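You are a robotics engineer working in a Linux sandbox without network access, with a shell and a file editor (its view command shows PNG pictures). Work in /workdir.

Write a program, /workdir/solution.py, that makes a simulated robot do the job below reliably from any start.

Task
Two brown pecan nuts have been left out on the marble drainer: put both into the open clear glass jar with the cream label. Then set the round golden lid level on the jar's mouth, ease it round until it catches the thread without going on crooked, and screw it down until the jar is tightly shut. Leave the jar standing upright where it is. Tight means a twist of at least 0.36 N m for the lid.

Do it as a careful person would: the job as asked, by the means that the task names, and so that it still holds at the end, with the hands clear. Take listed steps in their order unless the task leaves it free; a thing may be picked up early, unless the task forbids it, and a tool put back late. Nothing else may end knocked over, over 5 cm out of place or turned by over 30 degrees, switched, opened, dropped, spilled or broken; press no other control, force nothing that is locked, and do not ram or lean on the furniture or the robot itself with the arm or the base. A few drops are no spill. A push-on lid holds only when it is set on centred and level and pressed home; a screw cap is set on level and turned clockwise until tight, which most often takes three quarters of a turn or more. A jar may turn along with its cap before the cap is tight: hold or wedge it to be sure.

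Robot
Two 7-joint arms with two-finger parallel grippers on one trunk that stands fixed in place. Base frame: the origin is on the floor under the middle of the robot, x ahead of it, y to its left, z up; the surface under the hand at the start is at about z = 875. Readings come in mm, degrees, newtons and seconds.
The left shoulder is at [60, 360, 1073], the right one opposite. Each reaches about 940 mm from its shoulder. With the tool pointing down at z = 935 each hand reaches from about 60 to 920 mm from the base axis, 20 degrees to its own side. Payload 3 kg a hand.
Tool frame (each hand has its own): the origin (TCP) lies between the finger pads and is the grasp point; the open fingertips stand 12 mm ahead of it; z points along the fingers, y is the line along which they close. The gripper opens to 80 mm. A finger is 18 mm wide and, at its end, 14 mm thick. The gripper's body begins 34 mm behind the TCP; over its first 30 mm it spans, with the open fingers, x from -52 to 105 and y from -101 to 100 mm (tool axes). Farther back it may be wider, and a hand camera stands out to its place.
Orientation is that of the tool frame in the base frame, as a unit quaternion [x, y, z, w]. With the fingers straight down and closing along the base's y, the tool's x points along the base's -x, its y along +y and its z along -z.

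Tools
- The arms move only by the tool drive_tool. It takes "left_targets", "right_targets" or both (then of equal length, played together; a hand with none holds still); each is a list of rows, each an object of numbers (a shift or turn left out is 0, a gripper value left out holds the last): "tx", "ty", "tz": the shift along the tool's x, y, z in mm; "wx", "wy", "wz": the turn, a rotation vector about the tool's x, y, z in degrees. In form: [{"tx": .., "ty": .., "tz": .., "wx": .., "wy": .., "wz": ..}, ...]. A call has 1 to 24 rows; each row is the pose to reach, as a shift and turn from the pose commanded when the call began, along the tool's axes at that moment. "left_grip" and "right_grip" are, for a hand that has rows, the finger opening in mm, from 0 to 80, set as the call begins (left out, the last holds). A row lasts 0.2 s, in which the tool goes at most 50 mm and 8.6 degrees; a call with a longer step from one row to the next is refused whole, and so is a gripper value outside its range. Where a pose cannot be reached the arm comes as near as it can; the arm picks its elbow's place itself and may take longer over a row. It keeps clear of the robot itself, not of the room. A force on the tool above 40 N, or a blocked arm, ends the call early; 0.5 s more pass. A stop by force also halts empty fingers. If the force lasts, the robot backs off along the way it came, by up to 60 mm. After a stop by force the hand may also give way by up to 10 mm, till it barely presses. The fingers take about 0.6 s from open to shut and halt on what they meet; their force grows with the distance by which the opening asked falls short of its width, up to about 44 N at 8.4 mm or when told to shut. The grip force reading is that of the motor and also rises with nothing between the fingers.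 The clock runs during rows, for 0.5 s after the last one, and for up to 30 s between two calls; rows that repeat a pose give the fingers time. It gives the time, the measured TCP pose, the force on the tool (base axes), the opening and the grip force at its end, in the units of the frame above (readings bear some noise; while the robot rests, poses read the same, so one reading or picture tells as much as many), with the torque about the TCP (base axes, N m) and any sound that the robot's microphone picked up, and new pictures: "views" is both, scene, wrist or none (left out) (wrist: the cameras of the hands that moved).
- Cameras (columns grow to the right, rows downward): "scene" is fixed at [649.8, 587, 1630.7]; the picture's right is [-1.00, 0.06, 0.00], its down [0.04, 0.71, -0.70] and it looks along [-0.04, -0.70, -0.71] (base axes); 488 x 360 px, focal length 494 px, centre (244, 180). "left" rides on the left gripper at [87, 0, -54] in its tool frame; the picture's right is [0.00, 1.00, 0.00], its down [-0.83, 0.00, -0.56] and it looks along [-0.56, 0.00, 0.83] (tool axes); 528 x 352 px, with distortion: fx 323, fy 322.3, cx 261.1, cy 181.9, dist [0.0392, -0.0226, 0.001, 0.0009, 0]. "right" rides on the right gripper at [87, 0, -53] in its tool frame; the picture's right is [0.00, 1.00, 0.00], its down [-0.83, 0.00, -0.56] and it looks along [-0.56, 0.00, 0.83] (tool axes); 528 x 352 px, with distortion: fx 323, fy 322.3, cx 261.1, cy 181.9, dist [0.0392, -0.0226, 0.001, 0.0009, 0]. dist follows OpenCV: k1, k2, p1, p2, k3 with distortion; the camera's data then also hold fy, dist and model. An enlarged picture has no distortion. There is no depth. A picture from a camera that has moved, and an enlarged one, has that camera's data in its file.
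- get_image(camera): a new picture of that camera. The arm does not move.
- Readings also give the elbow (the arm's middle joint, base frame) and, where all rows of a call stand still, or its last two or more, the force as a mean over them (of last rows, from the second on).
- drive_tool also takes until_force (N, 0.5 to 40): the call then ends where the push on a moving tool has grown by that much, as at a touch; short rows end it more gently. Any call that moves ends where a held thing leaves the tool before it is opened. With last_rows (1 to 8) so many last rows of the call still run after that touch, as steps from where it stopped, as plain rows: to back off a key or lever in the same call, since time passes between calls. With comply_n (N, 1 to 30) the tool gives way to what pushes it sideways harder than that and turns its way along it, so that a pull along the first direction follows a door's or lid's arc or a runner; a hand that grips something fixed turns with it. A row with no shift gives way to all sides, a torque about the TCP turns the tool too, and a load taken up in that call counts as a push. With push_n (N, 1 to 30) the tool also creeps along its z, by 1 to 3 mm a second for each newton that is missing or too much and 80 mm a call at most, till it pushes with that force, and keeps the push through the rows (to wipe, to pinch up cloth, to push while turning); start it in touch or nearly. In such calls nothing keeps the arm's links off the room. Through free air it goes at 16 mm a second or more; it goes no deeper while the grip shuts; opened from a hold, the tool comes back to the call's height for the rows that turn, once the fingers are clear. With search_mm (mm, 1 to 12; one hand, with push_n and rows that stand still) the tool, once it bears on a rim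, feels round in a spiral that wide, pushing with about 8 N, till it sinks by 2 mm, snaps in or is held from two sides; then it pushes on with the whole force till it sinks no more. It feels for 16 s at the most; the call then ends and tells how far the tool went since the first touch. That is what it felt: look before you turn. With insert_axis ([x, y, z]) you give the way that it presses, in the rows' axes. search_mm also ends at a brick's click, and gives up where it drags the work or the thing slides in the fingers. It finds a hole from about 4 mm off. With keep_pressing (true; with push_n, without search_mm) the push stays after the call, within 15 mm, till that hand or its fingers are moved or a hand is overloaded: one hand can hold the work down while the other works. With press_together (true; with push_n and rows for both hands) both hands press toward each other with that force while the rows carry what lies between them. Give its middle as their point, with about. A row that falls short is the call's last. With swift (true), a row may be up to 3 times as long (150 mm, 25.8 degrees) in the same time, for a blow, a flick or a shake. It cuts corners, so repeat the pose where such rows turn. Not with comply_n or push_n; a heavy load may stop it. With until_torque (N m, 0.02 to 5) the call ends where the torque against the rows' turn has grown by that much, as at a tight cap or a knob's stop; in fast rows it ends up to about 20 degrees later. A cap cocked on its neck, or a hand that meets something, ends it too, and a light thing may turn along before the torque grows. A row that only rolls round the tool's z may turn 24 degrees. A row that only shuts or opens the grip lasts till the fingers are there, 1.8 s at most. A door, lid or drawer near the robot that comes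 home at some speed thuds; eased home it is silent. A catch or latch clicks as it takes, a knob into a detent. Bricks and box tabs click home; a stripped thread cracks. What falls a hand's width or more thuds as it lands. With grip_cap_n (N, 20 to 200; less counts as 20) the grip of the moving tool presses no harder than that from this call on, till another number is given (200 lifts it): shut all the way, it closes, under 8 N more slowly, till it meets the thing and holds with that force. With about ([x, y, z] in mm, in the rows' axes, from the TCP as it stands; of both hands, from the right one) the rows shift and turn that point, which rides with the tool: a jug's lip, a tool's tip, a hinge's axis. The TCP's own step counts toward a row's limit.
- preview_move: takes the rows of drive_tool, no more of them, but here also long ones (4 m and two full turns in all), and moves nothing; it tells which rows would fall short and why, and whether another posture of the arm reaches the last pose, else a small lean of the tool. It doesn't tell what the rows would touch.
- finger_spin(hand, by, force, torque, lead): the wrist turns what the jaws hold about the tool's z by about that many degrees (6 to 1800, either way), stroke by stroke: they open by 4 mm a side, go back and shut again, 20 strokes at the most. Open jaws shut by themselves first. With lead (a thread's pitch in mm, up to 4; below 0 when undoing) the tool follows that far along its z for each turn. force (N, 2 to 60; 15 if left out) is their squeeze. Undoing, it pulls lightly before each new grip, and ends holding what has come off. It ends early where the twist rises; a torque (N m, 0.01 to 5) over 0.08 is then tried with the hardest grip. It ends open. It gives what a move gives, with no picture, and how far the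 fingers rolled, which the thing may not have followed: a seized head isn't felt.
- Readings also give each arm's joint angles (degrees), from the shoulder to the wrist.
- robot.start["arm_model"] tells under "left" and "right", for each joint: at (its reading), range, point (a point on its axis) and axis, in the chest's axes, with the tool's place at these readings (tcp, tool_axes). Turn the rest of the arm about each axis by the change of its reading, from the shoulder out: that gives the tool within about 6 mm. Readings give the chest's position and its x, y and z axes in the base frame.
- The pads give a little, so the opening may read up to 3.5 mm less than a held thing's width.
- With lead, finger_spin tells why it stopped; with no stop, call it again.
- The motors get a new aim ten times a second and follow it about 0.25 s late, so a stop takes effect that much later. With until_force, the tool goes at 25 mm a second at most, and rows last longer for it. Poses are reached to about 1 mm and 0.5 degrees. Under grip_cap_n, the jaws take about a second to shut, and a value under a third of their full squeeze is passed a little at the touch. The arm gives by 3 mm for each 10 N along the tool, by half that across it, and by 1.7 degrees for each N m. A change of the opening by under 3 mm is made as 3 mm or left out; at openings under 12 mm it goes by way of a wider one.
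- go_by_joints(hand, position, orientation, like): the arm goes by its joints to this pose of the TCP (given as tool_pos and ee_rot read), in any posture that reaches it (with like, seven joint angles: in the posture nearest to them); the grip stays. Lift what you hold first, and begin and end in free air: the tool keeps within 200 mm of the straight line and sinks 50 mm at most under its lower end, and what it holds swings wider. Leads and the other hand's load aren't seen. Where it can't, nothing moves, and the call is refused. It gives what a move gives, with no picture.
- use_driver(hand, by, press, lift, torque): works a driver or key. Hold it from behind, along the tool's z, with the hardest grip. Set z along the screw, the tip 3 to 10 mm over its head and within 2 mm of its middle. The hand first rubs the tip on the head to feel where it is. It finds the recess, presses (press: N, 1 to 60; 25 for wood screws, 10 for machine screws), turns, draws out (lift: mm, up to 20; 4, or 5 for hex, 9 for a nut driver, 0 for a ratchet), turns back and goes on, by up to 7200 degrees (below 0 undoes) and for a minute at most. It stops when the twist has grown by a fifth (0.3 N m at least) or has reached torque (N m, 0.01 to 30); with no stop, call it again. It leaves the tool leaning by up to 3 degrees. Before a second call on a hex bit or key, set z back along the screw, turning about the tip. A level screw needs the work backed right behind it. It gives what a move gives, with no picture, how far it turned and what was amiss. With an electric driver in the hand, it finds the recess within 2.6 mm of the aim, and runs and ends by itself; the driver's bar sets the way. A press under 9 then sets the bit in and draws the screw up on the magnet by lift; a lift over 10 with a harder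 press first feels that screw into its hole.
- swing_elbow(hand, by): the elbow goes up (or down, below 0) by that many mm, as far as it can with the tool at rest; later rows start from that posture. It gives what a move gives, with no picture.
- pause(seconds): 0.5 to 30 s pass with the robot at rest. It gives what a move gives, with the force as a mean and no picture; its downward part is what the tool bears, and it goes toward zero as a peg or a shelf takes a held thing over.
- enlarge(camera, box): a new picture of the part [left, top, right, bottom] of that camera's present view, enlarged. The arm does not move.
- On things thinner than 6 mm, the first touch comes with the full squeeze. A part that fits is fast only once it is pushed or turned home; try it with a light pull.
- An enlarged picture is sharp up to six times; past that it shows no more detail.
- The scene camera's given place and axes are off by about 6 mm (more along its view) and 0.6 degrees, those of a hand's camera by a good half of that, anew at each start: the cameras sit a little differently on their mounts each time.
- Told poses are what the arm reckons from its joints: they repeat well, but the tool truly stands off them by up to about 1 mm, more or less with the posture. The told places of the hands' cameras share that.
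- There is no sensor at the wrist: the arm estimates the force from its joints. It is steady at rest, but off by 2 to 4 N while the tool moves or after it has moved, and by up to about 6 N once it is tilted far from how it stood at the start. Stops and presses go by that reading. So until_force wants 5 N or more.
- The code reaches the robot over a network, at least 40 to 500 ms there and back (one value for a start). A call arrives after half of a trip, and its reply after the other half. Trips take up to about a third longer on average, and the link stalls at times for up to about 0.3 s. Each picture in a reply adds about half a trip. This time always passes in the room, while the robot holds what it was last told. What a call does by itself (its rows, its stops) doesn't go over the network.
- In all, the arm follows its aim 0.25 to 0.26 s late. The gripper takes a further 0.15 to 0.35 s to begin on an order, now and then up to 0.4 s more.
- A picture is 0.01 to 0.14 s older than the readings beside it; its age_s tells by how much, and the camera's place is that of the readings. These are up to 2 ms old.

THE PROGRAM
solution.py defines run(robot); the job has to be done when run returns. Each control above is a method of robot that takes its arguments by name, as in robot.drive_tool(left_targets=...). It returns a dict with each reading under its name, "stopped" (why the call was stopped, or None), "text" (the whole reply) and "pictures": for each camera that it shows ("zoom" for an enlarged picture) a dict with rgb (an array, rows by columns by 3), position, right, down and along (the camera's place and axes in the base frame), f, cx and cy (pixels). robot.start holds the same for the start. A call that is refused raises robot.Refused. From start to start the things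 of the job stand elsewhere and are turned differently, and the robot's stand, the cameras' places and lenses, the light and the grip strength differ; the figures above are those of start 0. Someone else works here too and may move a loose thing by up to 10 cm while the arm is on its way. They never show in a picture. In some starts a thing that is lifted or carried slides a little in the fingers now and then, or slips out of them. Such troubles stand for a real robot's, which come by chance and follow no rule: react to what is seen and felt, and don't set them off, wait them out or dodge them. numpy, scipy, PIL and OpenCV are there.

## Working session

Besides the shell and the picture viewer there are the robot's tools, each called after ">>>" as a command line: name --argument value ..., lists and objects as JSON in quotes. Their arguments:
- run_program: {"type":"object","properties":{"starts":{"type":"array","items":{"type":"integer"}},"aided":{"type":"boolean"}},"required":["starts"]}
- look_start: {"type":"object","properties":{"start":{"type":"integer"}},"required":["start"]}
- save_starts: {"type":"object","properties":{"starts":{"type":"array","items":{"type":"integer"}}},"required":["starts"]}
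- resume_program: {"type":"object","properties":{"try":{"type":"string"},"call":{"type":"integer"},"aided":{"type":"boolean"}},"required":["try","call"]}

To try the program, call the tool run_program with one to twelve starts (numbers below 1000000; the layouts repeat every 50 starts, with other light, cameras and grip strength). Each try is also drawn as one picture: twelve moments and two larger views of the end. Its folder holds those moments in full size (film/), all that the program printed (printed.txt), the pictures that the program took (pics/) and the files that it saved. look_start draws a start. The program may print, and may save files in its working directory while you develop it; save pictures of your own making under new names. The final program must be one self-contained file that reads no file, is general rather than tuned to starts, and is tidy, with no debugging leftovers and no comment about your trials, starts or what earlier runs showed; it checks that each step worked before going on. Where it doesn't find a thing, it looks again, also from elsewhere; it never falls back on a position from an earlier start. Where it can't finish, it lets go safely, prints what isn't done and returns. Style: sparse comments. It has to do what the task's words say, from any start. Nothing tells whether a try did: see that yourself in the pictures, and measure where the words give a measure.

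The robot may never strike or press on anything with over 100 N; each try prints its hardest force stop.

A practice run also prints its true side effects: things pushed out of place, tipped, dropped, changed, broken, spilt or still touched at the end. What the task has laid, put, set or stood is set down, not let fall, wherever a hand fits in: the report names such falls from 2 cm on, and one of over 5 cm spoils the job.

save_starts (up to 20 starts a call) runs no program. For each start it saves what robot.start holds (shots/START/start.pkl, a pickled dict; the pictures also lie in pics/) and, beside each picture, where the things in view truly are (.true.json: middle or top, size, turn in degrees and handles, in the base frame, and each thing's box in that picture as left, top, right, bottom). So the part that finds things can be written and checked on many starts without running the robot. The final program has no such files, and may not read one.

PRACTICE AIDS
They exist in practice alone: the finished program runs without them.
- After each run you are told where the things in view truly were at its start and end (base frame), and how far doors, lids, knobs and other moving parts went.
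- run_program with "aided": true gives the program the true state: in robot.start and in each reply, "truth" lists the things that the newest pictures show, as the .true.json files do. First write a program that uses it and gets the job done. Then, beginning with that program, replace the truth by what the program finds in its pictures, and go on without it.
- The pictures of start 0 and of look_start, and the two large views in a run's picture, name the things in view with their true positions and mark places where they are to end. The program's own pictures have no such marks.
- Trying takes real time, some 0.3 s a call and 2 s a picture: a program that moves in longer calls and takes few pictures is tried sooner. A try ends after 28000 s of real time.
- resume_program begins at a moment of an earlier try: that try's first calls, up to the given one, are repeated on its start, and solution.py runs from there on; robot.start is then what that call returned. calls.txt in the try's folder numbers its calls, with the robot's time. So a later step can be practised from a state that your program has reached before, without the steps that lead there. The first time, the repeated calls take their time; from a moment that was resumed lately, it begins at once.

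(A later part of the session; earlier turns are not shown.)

```bash
cd /workdir && ls && wc -l src/*.py && cat src/a_head.py src/c_move.py
```

```text
build.sh
dev
pics
runs
shots
show_truth.py
solution.py
src
start0
  104 src/a_head.py
  280 src/b_see.py
  204 src/c_move.py
  432 src/d_job.py
 1020 total
"""Put two pecan nuts into the glass jar, then set its lid on and screw it tight."""
from dataclasses import dataclass, replace
from functools import lru_cache
from itertools import product

import cv2
import numpy as np
from scipy.ndimage import gaussian_filter1d, map_coordinates
from scipy.optimize import least_squares
from scipy.spatial.transform import Rotation

# Lengths are in mm, angles in degrees, forces in N and torques in N m.
TABLE_Z = 875.0
JAR_R, JAR_H = 40.0, 108.0
RING_R, RING_H = 32.2, 93.0
LID_R, LID_H, LID_BEVEL = 34.0, 15.0, 0.35
NUT_AXES = np.array([20.0, 11.0, 12.5])
RIM_Z = TABLE_Z + JAR_H
SEATED_Z = RIM_Z - 1.0
CARRY_Z = RIM_Z + 42.0
HOLD_Z = TABLE_Z + 80.0
COUNTER = ((360.0, 900.0), (-420.0, 420.0))
TIGHT, FIRM = 0.45, 0.62

# Measured from the cloth's front corner on the sink's side.
DRAINER = ((-335.0, 115.0), (-108.0, 495.0))
FIXTURES = [  # x range, y range, z range
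    ((118, 400), (-900, 900), (0, 2000)),  # wall
    ((14, 102), (300, 440), (0, 918)),  # caddy
    ((33, 65), (328, 434), (0, 949)),  # sponge
    ((79, 135), (236, 292), (0, 1061)),  # soap bottle
    ((29, 160), (226, 262), (1025, 1140)),  # tap spout
    ((11, 160), (214, 284), (1135, 1200)),  # tap handle
    ((-30, 160), (-365, -275), (1130, 1400)),  # sink tap
    ((-130, 160), (-345, -295), (1290, 1400)),  # its spout
]

# The hand as boxes in the tool frame, without its fingers.
HAND = [
    ((-21, 21), (-101, 101), (-55, -34)),
    ((-31, 31), (-101, 101), (-105, -55)),
    ((-52, -28), (-17, 17), (-85, -45)),
    ((30, 108), (-21, 21), (-95, -48)),
    ((-45, 45), (-105, 105), (-170, -105)),
    ((-50, 50), (-50, 50), (-270, -170)),
]
UPRIGHT_JOINTS = [0, -25, 0, 122, 0, 83, 0]
SIDEWAYS_JOINTS = [46, 20, 8, 138, -125, 79, -20]
LOOKOUTS = [  # x, y toward the arm's own side, z, inward turn
    (450, 0, 1230, 0), (460, 200, 1200, 35), (550, 230, 1160, 85), (520, 20, 1130, 0), (560, -60, 1180, 150)]
CAMERA = np.array([87.0, 0.0, -54.0])
FINGERTIP = 12.0
REACH = 700.0

UP = np.array([0.0, 0.0, 1.0])
DOWN = np.diag([-1.0, 1.0, -1.0])


class Setback(Exception):
    """A step did not work out."""


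def turn(*vector):
    return Rotation.from_rotvec(vector, degrees=True).as_matrix()


def unit(vectors):
    return vectors / np.linalg.norm(vectors, axis=-1, keepdims=True)


def circle(count):
    angles = np.linspace(0, 2 * np.pi, count, endpoint=False)
    return np.stack([np.cos(angles), np.sin(angles), 0 * angles], axis=1)


def between(a, b):
    """The least turn that takes direction a to direction b, as a rotation vector."""
    return Rotation.align_vectors([b], [a])[0].as_rotvec(degrees=True)


def apart(a, b):
    return float(np.hypot(a[0] - b[0], a[1] - b[1]))


def at_height(point, z):
    return np.array([point[0], point[1], z])


def finger_boxes(opening):
    half = opening / 2
    return [box for side in (1, -1) for box in (
        ((-9, 9), sorted((side * half, side * (half + 14))), (-6, FINGERTIP)),
        ((-11, 11), sorted((side * half, side * (half + 27))), (-34, -6)))]


@lru_cache(maxsize=None)
def surface(*ranges):
    grid = np.stack(np.meshgrid(*(np.linspace(a, b, 2 + int((b - a) / 12)) for a, b in ranges)), -1)
    points = grid.reshape(-1, 3)
    return points[np.any((points == points.min(axis=0)) | (points == points.max(axis=0)), axis=1)]


def box_points(boxes):
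    return np.vstack([surface(*map(tuple, box)) for box in boxes])


# ---------------------------------------------------------------- arms

@dataclass
class Pose:
    """A tool pose: fingers down, turned by yaw, then leant toward the camera's side."""
    position: np.ndarray
    yaw: float = 0.0
    lean: float = 0.0
    roll: float = 0.0

    @property
    def axes(self):
        return turn(0, 0, self.yaw) @ turn(self.roll, 0, 0) @ turn(0, -self.lean, 0) @ DOWN

    def at(self, position):
        return replace(self, position=np.array(position, float))

    def at_z(self, z):
        return self.at(at_height(self.position, z))

    def tips_at(self, z):
        lean = np.radians(self.lean)
        return self.at_z(z + FINGERTIP * np.cos(lean) + 9 * abs(np.sin(lean)))

    def back(self, distance):
        return self.at(self.position - distance * self.axes[:, 2])

    def back_to(self, z):
        return self.back((self.position[2] - z) / self.axes[2, 2])

    def place(self, points):
        return self.position + points @ self.axes.T

    def steps_to(self, goal, stride, swing):
        start, end = (np.r_[p.position, p.yaw, p.lean, p.roll] for p in (self, goal))
        change = end - start
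        count = int(max(np.linalg.norm(change[:3]) / stride, np.linalg.norm(change[3:]) / swing)) + 1
        return [Pose(x[:3], *x[3:]) for x in np.linspace(start, end, count + 1)[1:]]


class Arm:
    def __init__(self, link, name):
        self.link, self.name = link, name
        self.side = 1 if name == "left" else -1
        self.mount = np.zeros(6)
        self.calibrated = False
        self.gripping = False
        self.load = None

    def read(self, key):
        return np.array(self.link.readings[f"{self.name}_{key}"], float)

    @property
    def position(self):
        return self.read("tool_pos")

    @property
    def axes(self):
        return Rotation.from_quat(self.read("ee_rot")).as_matrix()

    @property
    def width(self):
        return float(self.read("grip_width"))

    @property
    def pose(self):
        return self.pose_of(self.position, self.axes)

    @property
    def sideways(self):
        return self.pose.lean < -60

    @property
    def swivel(self):
        return abs(self.read("joint angles")[2])

    @property
    def twist(self):
        return self.read("wrist_torque")[2]

    def pose_of(self, position, axes):
        yaw, roll, pitch = Rotation.from_matrix(axes @ DOWN).as_euler("ZXY", degrees=True)
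        middle = -75 * self.side
        return Pose(position, (yaw - middle + 180) % 360 - 180 + middle, -pitch, roll)

    def in_tool_frame(self, thing):
        return replace(thing, centre=(thing.centre - self.position) @ self.axes, axes=self.axes.T @ thing.axes)

    def in_base_frame(self, thing):
        return replace(thing, centre=self.position + self.axes @ thing.centre, axes=self.axes @ thing.axes)

    def yaw_range(self, position):
        """The yaws that the last joint allows here, with some room to spare."""
        bearing = np.degrees(np.arctan2(position[1] - 360 * self.side, position[0] - 60))
        return sorted(bearing - self.side * limit for limit in (-92, 184))

    def stretch(self, pose):
        """How far the wrist would be from the shoulder."""
        way = (pose.position - [60, 360 * self.side, 1073]) @ pose.axes
        return np.hypot(np.hypot(way[0], way[1]) - 88, way[2] - 207)

    def reaches(self, pose):
        low, high = self.yaw_range(pose.position)
        return low <= pose.yaw <= high and self.stretch(pose) < REACH

    def drive(self, rows, grip=None, **options):
        """Play rows of shifts and turns; tells whether they ran to their end."""
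        names = ("tx", "ty", "tz", "wx", "wy", "wz")
        options[f"{self.name}_targets"] = [dict(zip(names, map(float, row))) for row in rows]
        if grip is not None:
            options[f"{self.name}_grip"] = float(grip)
        stopped = self.link.call("drive_tool", **options)["stopped"]
        if self.load and (self.width < 10 or "left the tool" in str(stopped)):
            load, self.load = self.load, None
            raise Setback(f"the {load} slipped out of the fingers")
        return not stopped

    def follow(self, poses, **options):
        while poses:
            now, poses = poses[:20], poses[20:]
            position, axes = self.position, self.axes
            rows = [np.r_[(p.position - position) @ axes,
                          Rotation.from_matrix(axes.T @ p.axes).as_rotvec(degrees=True)] for p in now]
            if not self.drive(rows if poses else rows + rows[-1:], **options):
                return False
        return True

    def move(self, *goals, stride=40, swing=7.5, **options):
        start, poses = self.pose, []
        for goal in goals:
            poses += start.steps_to(goal, stride, swing)
            start = goal
        if not self.follow(poses, **options) or np.linalg.norm(self.position - start.position) > 10:
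            raise Setback(f"the {self.name} hand was stopped on its way")

    def feel(self, goal, force=8.0, **options):
        """Go slowly until the goal or a touch; tells how far short of the goal the tool is."""
        self.follow(self.pose.steps_to(goal, 8, 3), until_force=force, **options)
        return float(np.linalg.norm(self.position - goal.position))

    def settle(self, goal):
        for _ in range(3):
            if np.linalg.norm(self.position - goal.position) > 0.5:
                self.move(goal, stride=15)

    def change_posture(self, goal, joints):
        self.link.call("go_by_joints", hand=self.name, position=goal.position.tolist(),
                       orientation=Rotation.from_matrix(goal.axes).as_quat().tolist(), like=joints)
        if np.linalg.norm(self.position - goal.position) > 10:
            raise Setback(f"the {self.name} arm did not reach its new posture")

    def shut(self, force):
        self.gripping = True
        self.drive([np.zeros(6)] * 8, grip=0, grip_cap_n=force)

    def open(self, opening=80):
        self.load = None
        for _ in range(3):
            self.drive([np.zeros(6)] * 5, grip=opening, grip_cap_n=200)
            if self.width > opening - 3 and self.read("finger_force") < 10:
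                break
        self.gripping = False

    def look(self):
        picture = self.link.call("get_image", camera=self.name)["pictures"][self.name]
        boxes = finger_boxes(round(self.width))
        fingers = [self.position + box_points(boxes[i:i + 2]) @ self.axes.T for i in (0, 2)]
        return View(picture, self.mount, fingers)


class Link:
    """The robot's controls, and its newest readings."""

    def __init__(self, robot):
        self.robot, self.readings = robot, dict(robot.start)

    def call(self, name, **arguments):
        try:
            reply = getattr(self.robot, name)(**arguments)
        except self.robot.Refused as refusal:
            raise Setback(f"{name} was refused: {refusal}") from None
        self.readings.update(reply)
        return reply


def block(x_range, y_range, z_range, radius=0.0):
    ranges = np.array([x_range, y_range, z_range], float)
    return ranges.mean(axis=1), np.ptp(ranges, axis=1) / 2, radius


def column(centre, radius, top):
    return block([centre[0]] * 2, [centre[1]] * 2, (0, top), radius)


def clearance(points, blocks):
    least = np.inf
    for middle, half, radius in blocks:
        out = np.abs(points - middle) - half
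        flat = np.hypot(*np.maximum(out[:, :2], 0).T) + np.minimum(out[:, :2].max(axis=1), 0) - radius
        gaps = np.where((flat > 0) & (out[:, 2] > 0), np.hypot(flat, out[:, 2]), np.maximum(flat, out[:, 2]))
        least = min(least, gaps.min())
    return least
```

```bash
cd /workdir && cat src/d_job.py
```

```text
# ---------------------------------------------------------------- the job

class Job:
    def __init__(self, robot):
        self.link = Link(robot)
        self.arms = [Arm(self.link, "left"), Arm(self.link, "right")]
        self.corner = self.jar = self.lid = self.taken_at = None
        self.nuts, self.grasps_tried = [], []
        self.nuts_in, self.counted = 0, True
        self.lid_on = self.tight = False
        self.turned = 0.0

    def other(self, arm):
        return self.arms[1 - self.arms.index(arm)]

    def arm_by_jar(self):
        self.find_jar()
        return self.arms[0 if self.jar.centre[1] > 0 else 1]

    # Finding things

    def area(self):
        return COUNTER if self.corner is None else np.array(DRAINER) + self.corner[:2, None]

    def seat(self):
        """Where the lid's middle is when it sits on the jar's neck."""
        return self.jar.centre + (SEATED_Z - TABLE_Z - RING_H) * self.jar.normal

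    def spot_jar(self, view):
        jar = find_ring(view, self.area())
        if self.jar and (jar is None or apart(jar.centre, self.jar.centre) < 5):
            known = replace(jar, axes=self.jar.axes) if jar else self.jar
            jar = fit(view, known, [3, 3, 1, 0.1, 0.1, 0], (5, 3))
        return jar if jar and jar.seen > 0.4 else None

    def look(self, arm):
        """Take a picture and note what it shows; gives the view and the things seen in it."""
        view = arm.look()
        if self.corner is None:
            self.corner = find_cloth_corner(view)
        cap = find_cap(view, self.area()) if self.lid_on else None
        if cap:
            self.jar = replace(cap, kind="ring", centre=at_height(cap.centre, TABLE_Z + RING_H))
            return view, [cap]
        jar = self.spot_jar(view)
        self.jar, self.lid_on = jar or self.jar, self.lid_on and not (jar and jar.seen > 0.8)
        lid = None if self.lid_on or arm.load == "lid" else find_lid(view, self.area())
        self.lid = lid or self.lid
        nuts = [nut for nut in find_nuts(view, self.area())
                if all(apart(nut.centre, t.centre) > JAR_R for t in (self.jar, lid) if t)
                and clearance(nut.centre[None], self.fixtures()) > 5]
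        older = [old for old in self.nuts if all(apart(old.centre, n.centre) > 20 for n in nuts)]
        self.nuts = (sorted(nuts, key=lambda n: -n.seen) + older)[:2 - self.nuts_in]
        return view, [thing for thing in (jar, lid, *nuts) if thing]

    def search(self, what, found):
        """Look from one place after another until found() holds."""
        arms = [arm for arm in self.arms if arm.load] or self.arms
        for (x, y, z, yaw), arm in product(LOOKOUTS, arms):
            if found():
                return
            lookout = Pose(np.array([x, y * arm.side, z], float), -yaw * arm.side)
            self.travel(arm, self.free_pose(arm, lookout))
            self.look(arm)
        if not found():
            raise Setback(f"{what} could not be found")

    def find_jar(self):
        self.search("the jar", lambda: self.jar and self.corner is not None)

    def over_jar(self, arm, z, yaw, lean=0.0, point=(0, 0, 0), leans=(0, 12, -12, 24, -24)):
        """Bring a point of the hand over the jar, following the jar if it was moved; gives the last view."""
        for _ in range(6):
            self.find_jar()
            target = at_height(self.jar.centre, z)
            self.travel(arm, self.free_pose(arm, Pose(target, yaw, lean), point, leans))
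            view, things = self.look(arm)
            if not any(thing.kind == "ring" for thing in things):
                self.jar = None
            elif apart(self.jar.centre, target) < 12:
                return view
        raise Setback("the jar could not be reached")

    def get_ready(self):
        for arm in self.arms:
            if not arm.calibrated:
                views = [self.over_jar(arm, CARRY_Z + 15, -yaw * arm.side) for yaw in (170, 85, 0)]
                mount, ring = calibrate(views, self.jar)
                if ring.seen < 0.7 or np.abs(mount[:3]).max() > 9:
                    raise Setback(f"the {arm.name} camera's views of the jar disagree")
                arm.mount, arm.calibrated, self.jar = mount, True, ring

    # Moving about

    def fixtures(self):
        if self.corner is None:
            return []
        return [block(*(np.array(ranges) + self.corner[:, None])) for ranges in FIXTURES]

    def obstacles(self, but=None):
        blocks = self.fixtures()
        if self.jar:
            top = RIM_Z + 8 * self.lid_on
            blocks += [column(self.jar.centre, JAR_R, RIM_Z - 20), column(self.jar.centre, LID_R + 1, top)]
        if self.lid and self.lid is not but:
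            blocks.append(column(self.lid.centre, LID_R, self.lid.centre[2] + LID_H / 2))
        for nut in self.nuts:
            if nut is not but:
                blocks += [column(nut.centre + along * nut.axes[:, 0], NUT_AXES[1], TABLE_Z + 25)
                           for along in (-9, 0, 9)]
        return blocks

    def free_pose(self, arm, wanted, point=(0, 0, 0), leans=(0,)):
        """The most similar pose in reach and clear of things that has this point of the hand there."""
        hand, blocks = box_points(HAND + finger_boxes(80)), self.obstacles()
        for yaw, lean in sorted(product(range(-270, 271, 10), leans), key=lambda c: abs(c[0]) + 4 * abs(c[1])):
            pose = Pose(wanted.position, wanted.yaw + yaw, wanted.lean + lean)
            pose = pose.at(pose.place(-np.array(point)))
            if arm.reaches(pose) and clearance(pose.place(hand), blocks) > 10:
                return pose
        raise Setback(f"the {arm.name} hand has no room to work in")

    def park(self, arm):
        """Draw an arm back to its own side, with its elbow upright."""
        spot = Pose(np.array([330.0, 440.0 * arm.side, 1200.0]))
        if arm.sideways:
            arm.move(arm.pose.at_z(1170))
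        elif np.linalg.norm(arm.position - spot.position) > 20:
            self.route(arm, spot)
        if arm.sideways or arm.swivel > 18:
            arm.change_posture(spot, UPRIGHT_JOINTS)

    def travel(self, arm, goal, opening=80):
        self.park(self.other(arm))
        if arm.sideways or (arm.swivel > 28 and not arm.load and apart(arm.position, goal.position) > 90):
            self.park(arm)
        self.route(arm, goal, opening)

    def route(self, arm, goal, opening=80):
        """Go to a pose above the things, by a way that keeps clear of those along the wall."""
        self.rise(arm)
        start = arm.pose
        hand, blocks = box_points(HAND + finger_boxes(80)), self.obstacles()
        room = min(12, *(clearance(pose.place(hand), blocks) - 1 for pose in (start, goal)))
        for limit in (None, -110, -150, -220):
            way = [goal]
            if limit:
                way = [pose.at(np.minimum(pose.position, [self.corner[0] + limit, np.inf, np.inf]))
                       for pose in (start, goal)] + way
            poses = [pose for a, b in zip([start] + way, way) for pose in a.steps_to(b, 15, 8)]
            if all(clearance(pose.place(hand), blocks) >= room for pose in poses):
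                return arm.move(*way, grip=None if arm.load else opening)
        raise Setback("no clear way was found")

    def rise(self, arm):
        if arm.position[2] < CARRY_Z - 6:
            pose = arm.pose
            arm.move(pose.at_z(CARRY_Z) if pose.position[2] > RIM_Z else pose.back_to(CARRY_Z), stride=20)

    # Picking up

    def grasps(self, thing):
        """Ways to take a thing: arm, pose, opening, and how awkward that is."""
        if thing.kind == "lid":
            ways = [(yaw, 80, 0.0) for yaw in range(0, 360, 15)]
        else:
            ways = [(thing.yaw + quarter * 90 + off, 62 if quarter % 2 else 46,
                     0.4 * abs(off) + 9 * (quarter % 2))
                    for quarter in range(4) for off in (0, -6, 6, -12, 12)]
        for arm, (yaw, opening, cost), lean in product(self.arms, ways, (0, 6, 12, 18, 24, -8, -16)):
            low = arm.yaw_range(thing.centre)[0]
            pose = Pose(thing.centre, (yaw - low) % 360 + low, lean).tips_at(TABLE_Z + 3)
            if arm.reaches(pose) and arm.reaches(pose.back_to(CARRY_Z)):
                cost += abs(lean) * (0.6 if thing.kind == "lid" else 0.3)
                cost += 0.015 * abs(pose.yaw - arm.pose.yaw) + 0.01 * apart(arm.position, thing.centre)
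                cost += 0.02 * max(0, -arm.side * thing.centre[1])
                cost += 0.5 * max(0, arm.stretch(Pose(at_height(self.jar.centre, CARRY_Z))) - REACH + 30)
                yield arm, pose, opening, cost

    def plan_grasp(self, thing, failed):
        """Choose the grasp that keeps the hand best clear of everything else."""
        best, least, blocks = None, np.inf, self.obstacles(but=thing)
        for arm, pose, opening, cost in sorted(self.grasps(thing), key=lambda grasp: grasp[3]):
            if cost >= least:
                break
            hand = box_points(HAND + finger_boxes(opening))
            room = min(clearance(pose.back(way).place(hand), blocks) for way in (0, 45, 90, 140))
            cost += 2.5 * max(0, 14 - room)
            cost += 8 * sum(used is arm and abs(old.yaw - pose.yaw) < 40
                            and apart(old.position, pose.position) < 15 for used, old in failed)
            if room > 1 and cost < least:
                best, least = (arm, pose, opening), cost
        if best is None:
            self.forget(thing)
            raise Setback(f"there is no room to take the {thing.kind}")
        return best

    def forget(self, thing):
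        self.nuts = [nut for nut in self.nuts if nut is not thing]
        self.lid = None if thing.kind == "lid" else self.lid

    def look_again(self, arm, thing):
        view, things = self.look(arm)
        for found in things:
            if found.kind == thing.kind and apart(found.centre, thing.centre) < 20:
                return found
        if thing.kind == "nut":
            found = fit(view, thing, [4, 4, 0.5, 0, 0, 15])
            if found.seen > 0.55:
                self.nuts = [found if nut is thing else nut for nut in self.nuts]
                return found
        if thing.kind == "nut" or thing is self.lid:
            self.forget(thing)
        raise Setback(f"the {thing.kind} is no longer where it was")

    def pick(self, thing):
        """Take a nut or the lid and lift it; gives the arm, and the thing as it lies in the tool frame."""
        failed = list(self.grasps_tried)
        for _ in range(4):
            arm, grasp, opening = self.plan_grasp(thing, failed)
            self.grasps_tried = failed + [(arm, grasp)]
            hover = grasp.back_to(CARRY_Z)
            self.travel(arm, hover, opening)
            thing = self.look_again(arm, thing)
            chosen, grasp, wanted = self.plan_grasp(thing, failed)
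            if chosen is arm and wanted == opening and abs(grasp.yaw - hover.yaw) < 20:
                break
        else:
            raise Setback(f"no steady way to take the {thing.kind} was found")
        self.travel(arm, grasp.back_to(CARRY_Z), opening)
        if arm.feel(grasp.back(45)) > 4:
            raise Setback(f"the hand met something above the {thing.kind}")
        found = self.look_again(arm, thing)
        if apart(found.centre, thing.centre) > 6:
            raise Setback(f"the {thing.kind} has been moved")
        grasp = grasp.at(at_height(found.centre, grasp.position[2]))
        arm.settle(grasp.back(45))
        self.forget(found)
        if arm.feel(grasp) > 5:
            raise Setback(f"the hand met something beside the {thing.kind}")
        arm.shut(200 if thing.kind == "lid" else 20)
        least, most = (63, 71) if thing.kind == "lid" else (16, 42)
        if not least < arm.width < most:
            arm.open(opening)
            raise Setback(f"the fingers missed the {thing.kind}")
        arm.load, self.taken_at = thing.kind, arm.pose
        if thing.kind == "lid":
            found = replace(found, axes=turn(0, 0, arm.pose.yaw))
        held = arm.in_tool_frame(found)
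        held.centre[1] = 0.0
        self.counted = self.counted and thing.kind != "nut"
        self.rise(arm)
        return arm, held

    # The nuts

    def count_nuts(self):
        """Look straight down into the jar."""
        arm = self.arm_by_jar()
        view = self.over_jar(arm, RIM_Z + 160, arm.pose.yaw, -18, CAMERA, leans=(0,))
        points = plane(around(self.jar.centre, JAR_R), TABLE_Z + 16, 1.0)
        inside = np.linalg.norm((points - self.jar.centre)[..., :2], axis=-1) < JAR_R - 2
        area = np.sum(view.from_above(view.nut_colour(), points) * inside)
        share = area / (np.pi * NUT_AXES[0] * NUT_AXES[1])
        self.nuts_in, self.counted = int(share > 0.45) + int(share > 1.4), True
        return share

    def put_nut_in(self):
        if not self.counted:
            self.count_nuts()
            return
        try:
            self.search("a nut", lambda: self.nuts and self.jar)
        except Setback:
            self.counted = False
            raise
        arm, _ = self.pick(min(self.nuts, key=lambda nut: apart(nut.centre, self.jar.centre)))
        for _ in range(3):
            self.over_jar(arm, CARRY_Z, arm.pose.yaw)
            release = arm.pose.at(self.jar.centre).tips_at(RIM_Z + 3)
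            arm.settle(release.at_z(CARRY_Z))
            if arm.feel(release) > 5:
                continue
            ring = fit(arm.look(), self.jar, [3, 3, 1, 0.1, 0.1, 0], (5, 3))
            if ring.seen > 0.25 and apart(ring.centre, arm.position) < 5:
                arm.open(arm.width + 12)
                return
        raise Setback("the nut could not be brought into the jar's mouth")

    # The lid

    def set_lid_on(self):
        self.search("the lid", lambda: self.lid and self.jar)
        arm, held = self.pick(self.lid)
        for shift in np.r_[np.zeros((2, 3)), 1.5 * circle(6)]:
            view = self.over_jar(arm, CARRY_Z, arm.pose.yaw, arm.pose.lean, (30, 0, 0))
            lid = fit(view, arm.in_base_frame(held), [3, 1, 3, 1, 4, 0])
            if lid.seen < 0.15:
                raise Setback("the lid has shifted too far in the fingers")
            held = arm.in_tool_frame(lid)
            axes = turn(*between(lid.normal, self.jar.normal)) @ arm.axes
            seated = arm.pose_of(self.seat() + shift - axes @ held.centre, axes)
            above = seated.at(seated.position + 13 * self.jar.normal)
            arm.move(above.at_z(CARRY_Z), above, stride=20)
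            arm.settle(above)
            arm.feel(seated.at(seated.position - 9 * self.jar.normal))
            if abs(arm.position[2] - seated.position[2]) < 4:
                arm.open()
                self.lid_on, self.turned = True, 0.0
                self.rise(arm)
                self.check_lid(arm)
                return
        raise Setback("the lid did not drop onto the jar's neck")

    def check_lid(self, arm):
        """See that the lid still sits on the jar's neck; gives the lid."""
        lid = fit(arm.look(), Thing("cap", self.seat(), self.jar.axes), [3, 3, 1, 0.3, 0.3, 0], (5, 3, 2))
        if lid.seen < 0.55:
            self.jar = None
            raise Setback("the jar with its lid is no longer where it was")
        self.jar = replace(self.jar, centre=self.jar.centre + at_height(lid.centre - self.seat(), 0))
        return lid

    def hold_jar(self, arm):
        """Take the jar by its sides, with the hand's camera tipped back from the lid."""
        self.park(self.other(arm))
        self.park(arm)
        x, y, _ = self.jar.centre
        back = np.clip(x - 350, 55, 90)
        pose = Pose(np.array([x - back, y + 80 * arm.side, 1170]), -180 * arm.side, -93)
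        arm.change_posture(pose, SIDEWAYS_JOINTS)
        arm.move(pose.at([x - back, y, 1060]), grip=80)
        for gap in (back, 40, 7):
            lid = self.check_lid(arm)
            x, y, z = lid.centre + (HOLD_Z - lid.centre[2]) * self.jar.normal
            arm.settle(pose.at([arm.position[0], y, arm.position[2]]))
            if arm.feel(pose.at([x - gap, y, z])) > 4:
                raise Setback("the holding hand met something")
        arm.shut(200)
        if arm.width < 73:
            raise Setback("the fingers missed the jar")

    def stroke(self, arm, angle):
        """Turn the lid clockwise under a light push, in small steps once it resists; gives the twist."""
        arm.shut(200)
        if not 63 < arm.width < 71:
            raise Setback("the fingers missed the lid")
        start, rest, twists = arm.pose.yaw, arm.twist, [0.0]
        rows = [[0, 0, 0, 0, 0, part] for part in np.linspace(0, angle, 17)[1:]]
        if not arm.drive(rows, push_n=6, until_torque=0.3):
            while arm.pose.yaw > start - angle and min(twists[-2:]) < FIRM and sum(np.array(twists) > TIGHT) < 8:
                arm.drive([[0, 0, 0, 0, 0, 3]] * 3)
                twists.append(arm.twist - rest)
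        self.turned += start - arm.pose.yaw
        return min(twists[-2:])

    def screw_lid_down(self):
        arm = self.arm_by_jar()
        if not self.lid_on:
            return
        holder = self.other(arm)
        self.hold_jar(holder)
        above = Pose(at_height(self.jar.centre, 1100), -180 * arm.side)
        low, high = np.clip([above.yaw - 36, above.yaw + 36], *arm.yaw_range(above.position))
        self.route(arm, above)
        arm.move(above.at_z(CARRY_Z + 10), stride=20)
        lid = self.check_lid(arm)
        axes = turn(*between(UP, self.jar.normal)) @ Pose(np.zeros(3), high).axes
        grasp = arm.pose_of(at_height(lid.centre, SEATED_Z + 6), axes)
        arm.settle(grasp.back(25))
        if arm.feel(grasp) > 4:
            raise Setback("the fingers met the lid")
        limit = self.turned + 600
        while self.stroke(arm, high - low) < TIGHT:
            if self.turned > limit:
                raise Setback("the lid turns without getting tight")
            grasp = grasp.at_z(min(grasp.position[2], arm.position[2] + 0.5))
            arm.open()
            arm.move(grasp)
            arm.settle(grasp)
        self.tight = True
        self.let_go()
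        self.check_lid(holder)

    # Letting go

    def let_go(self):
        """Set down what is held, and get the hands clear."""
        for arm in sorted(self.arms, key=lambda arm: arm.sideways):
            if arm.load:
                self.travel(arm, self.taken_at.back_to(CARRY_Z))
                arm.feel(self.taken_at)
            if arm.gripping:
                arm.open(min(80, arm.width + 20))
            if not arm.sideways:
                self.rise(arm)
                if self.other(arm).sideways:
                    arm.move(arm.pose.at_z(max(arm.position[2], 1130)))
                    self.park(arm)
            elif arm.position[2] < RIM_Z:
                clear = arm.pose.at([max(arm.position[0] - 75, 350), *arm.position[1:]])
                arm.move(clear, stride=6)
                arm.move(clear.at_z(1060))

    def steps_left(self):
        steps = [(not all(arm.calibrated for arm in self.arms), "finding the jar", self.get_ready),
                 (self.nuts_in < 2, "putting the nuts into the jar", self.put_nut_in),
                 (not self.lid_on, "setting the lid on", self.set_lid_on),
                 (not self.tight, "screwing the lid tight", self.screw_lid_down)]
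        return [(name, step) for due, name, step in steps if due]


def attempt(name, step):
    try:
        step()
    except Setback as setback:
        print(f"While {name}: {setback}.")
        return False
    return True


def run(robot):
    job = Job(robot)
    setbacks = 0
    while job.steps_left() and setbacks < 14:
        if not attempt(*job.steps_left()[0]):
            setbacks += 1
            any(attempt("letting go", job.let_go) for _ in range(3))
    left = [name for name, _ in job.steps_left()]
    print("Not done: " + ", ".join(left) + "." if left else "Both nuts are in the jar and its lid is tight.")
```

```bash
cd /workdir && cat src/b_see.py
```

```text
# ---------------------------------------------------------------- pictures

def plane(area, z, step):
    x, y = np.meshgrid(np.arange(*area[0], step), np.arange(*area[1], step), indexing="ij")
    return np.stack([x, y, np.full(x.shape, z)], axis=-1).astype(float)


def sample(image, pixels):
    return map_coordinates(image, [pixels[..., 1], pixels[..., 0]], order=1, mode="nearest")


class View:
    """A hand camera's picture, with colour maps measured against the marble."""

    def __init__(self, picture, mount, own_parts=()):
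        self.told_position = np.array(picture["position"], float)
        self.told_axes = np.array([picture[k] for k in ("right", "down", "along")], float).T
        self.focal = np.array([picture["f"], picture.get("fy", picture["f"])], float)
        self.middle = np.array([picture["cx"], picture["cy"]], float)
        self.dist = np.array(picture.get("dist", np.zeros(5)), float)
        self.size = np.array(picture["rgb"].shape[1::-1])
        self.correct(mount)
        self.hidden = np.zeros(picture["rgb"].shape[:2], np.uint8)
        for points in own_parts:
            cv2.fillConvexPoly(self.hidden, cv2.convexHull(self.project(points).astype(np.int32)), 1)
        self.hidden = cv2.dilate(self.hidden, np.ones((9, 9)))
        log = np.log(cv2.GaussianBlur(picture["rgb"].astype(np.float32), (0, 0), 0.8) + 6)
        maps = [log[..., 0] - log[..., 1], log[..., 1] - log[..., 2], log.mean(axis=2)]
        marble = self.project(plane(((480, 760), (-200, 200)), TABLE_Z, 4))
        marble = marble[self.shows(marble)]
        self.red, self.gold, self.light = (
            m - np.median(sample(m, marble) if len(marble) > 200 else m) for m in maps)

    def correct(self, mount):
        self.position = self.told_position + self.told_axes @ mount[:3]
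        self.axes = self.told_axes @ turn(*mount[3:])

    def project(self, points):
        local = (points - self.position) @ self.axes
        depth = np.maximum(local[..., 2], 1e-3)
        x, y = (np.clip(local[..., i] / depth, -1.3, 1.3) for i in (0, 1))
        k1, k2, p1, p2, k3 = self.dist
        r2 = x * x + y * y
        gain = 1 + r2 * (k1 + r2 * (k2 + r2 * k3))
        bent = [x * gain + 2 * p1 * x * y + p2 * (r2 + 2 * x * x),
                y * gain + 2 * p2 * x * y + p1 * (r2 + 2 * y * y)]
        return np.stack(bent, axis=-1) * self.focal + self.middle

    def scale(self, points):
        return self.focal[0] / np.maximum((points - self.position) @ self.axes[:, 2], 20)

    def shows(self, pixels):
        inside = np.all((pixels >= 0) & (pixels <= self.size - 1), axis=-1)
        return inside & (sample(self.hidden, pixels) == 0)

    def from_above(self, image, points):
        pixels = self.project(points).astype(np.float32)
        return cv2.remap(image.astype(np.float32), pixels, None, cv2.INTER_LINEAR)

    def nut_colour(self):
        return (self.red > 0.13) & (self.red > 0.6 * self.gold) & (self.light < -0.25)

    def lid_colour(self):
        return (self.gold > 0.36) & (self.gold > 1.5 * self.red)


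@dataclass
class Thing:
    """A nut, the lid, the jar's gold ring, or the cap (lid and ring together).

    seen is the share of the outline that was found in the picture.
    """
    kind: str
    centre: np.ndarray
    axes: np.ndarray
    seen: float = 0.0

    @property
    def yaw(self):
        return float(np.degrees(np.arctan2(self.axes[1, 0], self.axes[0, 0])))

    @property
    def normal(self):
        return self.axes[:, 2]

    def moved(self, change):
        return replace(self, centre=self.centre + self.axes @ change[:3], axes=self.axes @ turn(*change[3:6]))

    def outline(self, eye):
        """Points of the thing, in its own frame, that make its outline for this eye."""
        eye = (eye - self.centre) @ self.axes
        around = circle(72)
        if self.kind == "ring":
            return RING_R * around
        if self.kind != "nut":
            radius, top = LID_R - LID_BEVEL, LID_H / 2 - LID_BEVEL
            foot = -top if self.kind == "lid" else TABLE_Z + RING_H - 1 - SEATED_Z
            return radius * around + np.outer(np.where(around @ eye > radius, foot, top), UP)
        eye = eye / NUT_AXES
        across = unit(np.cross(eye, [0.3, 0.5, 0.1]))
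        frame = np.array([across, unit(np.cross(eye, across)), unit(eye)])
        near = 1 / np.linalg.norm(eye)
        return (np.sqrt(1 - near ** 2) * around + near * UP) @ frame * NUT_AXES


class Trace:
    """The edge pixels found within reach of a thing's expected outline."""

    def __init__(self, view, thing, reach):
        local = thing.outline(view.position)
        points = thing.centre + local @ thing.axes.T
        pixels = view.project(points)
        steps = np.roll(pixels, -1, axis=0) - np.roll(pixels, 1, axis=0)
        normals = unit(steps[:, ::-1] * [1, -1] + 1e-9)
        normals *= np.sign(np.sum(normals * (pixels - view.project(thing.centre)), axis=1))[:, None]
        scale = view.scale(points)[:, None]
        pitch, pad = 0.25, 18
        offsets = np.arange(-reach / pitch - pad, reach / pitch + pad + 1) * pitch
        rays = pixels[:, None] + normals[:, None] * (offsets * scale)[..., None]
        profile = sample(view.red if thing.kind == "nut" else view.gold, rays)
        profile = gaussian_filter1d(profile, 3.0, axis=1)
        if thing.kind == "ring":
            inner, outer = np.roll(profile, pad, axis=1), np.roll(profile, -pad, axis=1)
            strength = profile - np.maximum(inner, outer)
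            response = np.where(strength > 0.05, profile - (inner + outer) / 2, 0)
        else:
            strength = np.roll(profile, 8, axis=1) - np.roll(profile, -8, axis=1)
            response = np.roll(profile, 4, axis=1) - np.roll(profile, -4, axis=1)
        response, strength, offsets = response[:, pad:-pad], strength[:, pad:-pad], offsets[pad:-pad]
        best = np.argmax(response, axis=1)
        rows = np.arange(len(best))
        weights = np.maximum(response - 0.6 * response[rows, best][:, None], 0)
        weights *= np.abs(offsets - offsets[best][:, None]) < 2.5
        shift = (weights @ offsets) / (weights.sum(axis=1) + 1e-9)
        good = strength[rows, best] > (0.09 if thing.kind in ("ring", "nut") else 0.2)
        good &= view.shows(rays).all(axis=1) & (best > 0) & (best < len(offsets) - 1)
        good &= np.linalg.norm(steps, axis=1) < 9 * scale[:, 0]
        self.view, self.count = view, len(local)
        self.local, self.normals, self.scale = local[good], normals[good], scale[good, 0]
        self.pixels = (pixels + normals * shift[:, None] * scale)[good]

    def misfit(self, thing):
        expected = self.view.project(thing.centre + self.local @ thing.axes.T)
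        return np.sum((self.pixels - expected) * self.normals, axis=1) / self.scale


def fit(view, guess, freedom, reaches=(7, 4, 3)):
    """Fit a thing to its outline; freedom is its likely shift and turn about its own axes."""
    freedom = np.r_[freedom, {"ring": 0.1, "nut": 0.6}.get(guess.kind, 0.3)]
    state = np.zeros(7)
    for reach in reaches:
        trace = Trace(view, guess.moved(state * freedom), reach)
        if len(trace.local) < 10:
            return replace(guess, seen=0.0)

        def misfit(x):
            return trace.misfit(guess.moved(x * freedom)) - x[6] * freedom[6]

        state = least_squares(lambda x: np.r_[soften(misfit(x) / 0.6), x], state, max_nfev=12).x
    seen = np.sum(np.abs(misfit(state)) < 0.6 + 0.7 / trace.scale) / trace.count
    return replace(guess.moved(state * freedom), seen=seen)


def soften(errors):
    return np.sign(errors) * np.sqrt(2 * np.log1p(errors ** 2 / 2))


def peaks(score, points, count, spacing):
    score = score.copy()
    for _ in range(count):
        index = np.unravel_index(np.argmax(score), score.shape)
        yield score[index], points[index]
        score[np.linalg.norm(points - points[index], axis=-1) < spacing] = -np.inf


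def around(centre, radius):
    return [(c - radius, c + radius) for c in centre[:2]]


def find_ring(view, area):
    step = 1.5
    points = plane(area, TABLE_Z + RING_H, step)
    gold = cv2.GaussianBlur(view.from_above(view.gold, points), (0, 0), 0.7)

    def at(offset):
        return np.roll(gold, -np.round(offset[:2] / step).astype(int), axis=(0, 1))

    score = sum(np.clip(at(RING_R * e) - np.maximum(at(25 * e), at(39.5 * e)), -0.05, 0.2)
                for e in circle(24)) / 24
    rings = [fit(view, Thing("ring", point, np.eye(3)), [8, 8, 2, 1, 1, 0])
             for value, point in peaks(score, points, 2, 20) if value > 0.04]
    return max((r for r in rings if r.seen > 0.55), key=lambda r: r.seen, default=None)


def find_lid(view, area):
    step = 2.0
    points = plane(area, TABLE_Z + LID_H / 2, step)
    colour = view.from_above(view.lid_colour(), points)
    radii = np.linalg.norm(plane(((-54, 55), (-54, 55)), 0, step), axis=-1)
    inside, outside = radii < 31, (radii > 44) & (radii < 54)
    score = cv2.filter2D(colour, -1, inside / inside.sum() - outside / outside.sum())
    lids = [fit(view, Thing("lid", point, np.eye(3)), [8, 8, 1, 0.5, 0.5, 0], (10, 5, 3))
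            for value, point in peaks(score, points, 2, 30) if value > 0.45]
    return max((lid for lid in lids if lid.seen > 0.45), key=lambda lid: lid.seen, default=None)


def find_cap(view, area):
    """The lid on the jar, found by the far half of its top."""
    step = 2.0
    points = plane(area, SEATED_Z + LID_H / 2, step)
    colour = view.from_above(view.lid_colour(), points)
    offsets = plane(((-46, 47), (-46, 47)), 0, step)
    radii = np.linalg.norm(offsets, axis=-1)
    inside = radii < 32
    outside = (radii > 36) & (radii < 46) & (offsets @ unit(at_height(view.axes[:, 2], 0)) > -5)
    score = cv2.filter2D(colour, -1, inside / inside.sum() - outside / outside.sum())
    caps = [fit(view, Thing("cap", at_height(point, SEATED_Z), np.eye(3)), [6, 6, 1, 0.3, 0.3, 0], (6, 4, 2))
            for value, point in peaks(score, points, 2, 15) if value > 0.45]
    return max((cap for cap in caps if cap.seen > 0.5), key=lambda cap: cap.seen, default=None)


def find_nuts(view, area):
    step = 1.5
    points = plane(area, TABLE_Z + NUT_AXES[2], step)
    colour = (view.from_above(view.nut_colour(), points) > 0.5).astype(np.uint8)
    count, labels = cv2.connectedComponents(cv2.morphologyEx(colour, cv2.MORPH_OPEN, np.ones((3, 3))))
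    nuts = []
    for label in range(1, count):
        blob = points[labels == label]
        steepness = unit(view.position - blob.mean(axis=0))[2]
        if not 250 < len(blob) * step ** 2 < 1900 or steepness < 0.42:
            continue
        length = np.linalg.eigh(np.cov(blob[:, :2].T))[1][:, 1]
        yaw = np.degrees(np.arctan2(length[1], length[0]))
        nut = max((fit(view, Thing("nut", blob.mean(axis=0), turn(0, 0, yaw + extra)),
                       [8, 8, 0.5, 0, 0, 40]) for extra in (0, 60, -60)), key=lambda n: n.seen)
        if nut.seen > 0.66:
            nuts.append(nut)
    return nuts


def find_cloth_corner(view):
    step = 2.0
    points = plane(((600, 950), (-400, 300)), TABLE_Z + 2, step)
    blue = (view.red + view.gold < -0.25) & (view.light < 0.15) & (view.hidden == 0)
    blue = (view.from_above(blue, points) > 0.5).astype(np.uint8)
    count, labels = cv2.connectedComponents(cv2.morphologyEx(blue, cv2.MORPH_OPEN, np.ones((3, 3))))
    if count < 2:
        return None
    cloth = labels == 1 + np.argmax(np.bincount(labels.ravel())[1:])
    columns = np.flatnonzero(cloth.any(axis=0))
    front = points[np.argmax(cloth[:, columns], axis=0), columns]
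    if not 240 < len(columns) * step < 300:
        return None
    end = front[-1, 1]
    return np.array([np.median(front[:, 0]) - 9.5, end - 259, 0.0])


def calibrate(views, ring):
    """Find a camera's true mount, and the ring's pose, from views of the ring from several sides."""
    freedom = np.array([3, 3, 3, 0.3, 0.3, 0.3, 10, 10, 0.3, 1.5, 1.5, 0])
    ring = Thing("ring", np.r_[ring.centre[:2], TABLE_Z + RING_H], np.eye(3))
    state = np.zeros(12)

    def apply(x):
        for view in views:
            view.correct(x[:6] * freedom[:6])
        return ring.moved(x[6:] * freedom[6:])

    def misfit(x):
        moved = apply(x)
        return np.concatenate([trace.misfit(moved) for trace in traces])

    traces = [Trace(view, find_ring(view, around(ring.centre, 70)) or ring, 3) for view in views]
    state = least_squares(lambda x: np.r_[misfit(x), x], state).x
    state = least_squares(lambda x: np.r_[soften(misfit(x) / 0.6), x], state).x
    seen = np.sum(np.abs(misfit(state)) < 0.9) / sum(trace.count for trace in traces)
    return state[:6] * freedom[:6], replace(apply(state), seen=seen)
```

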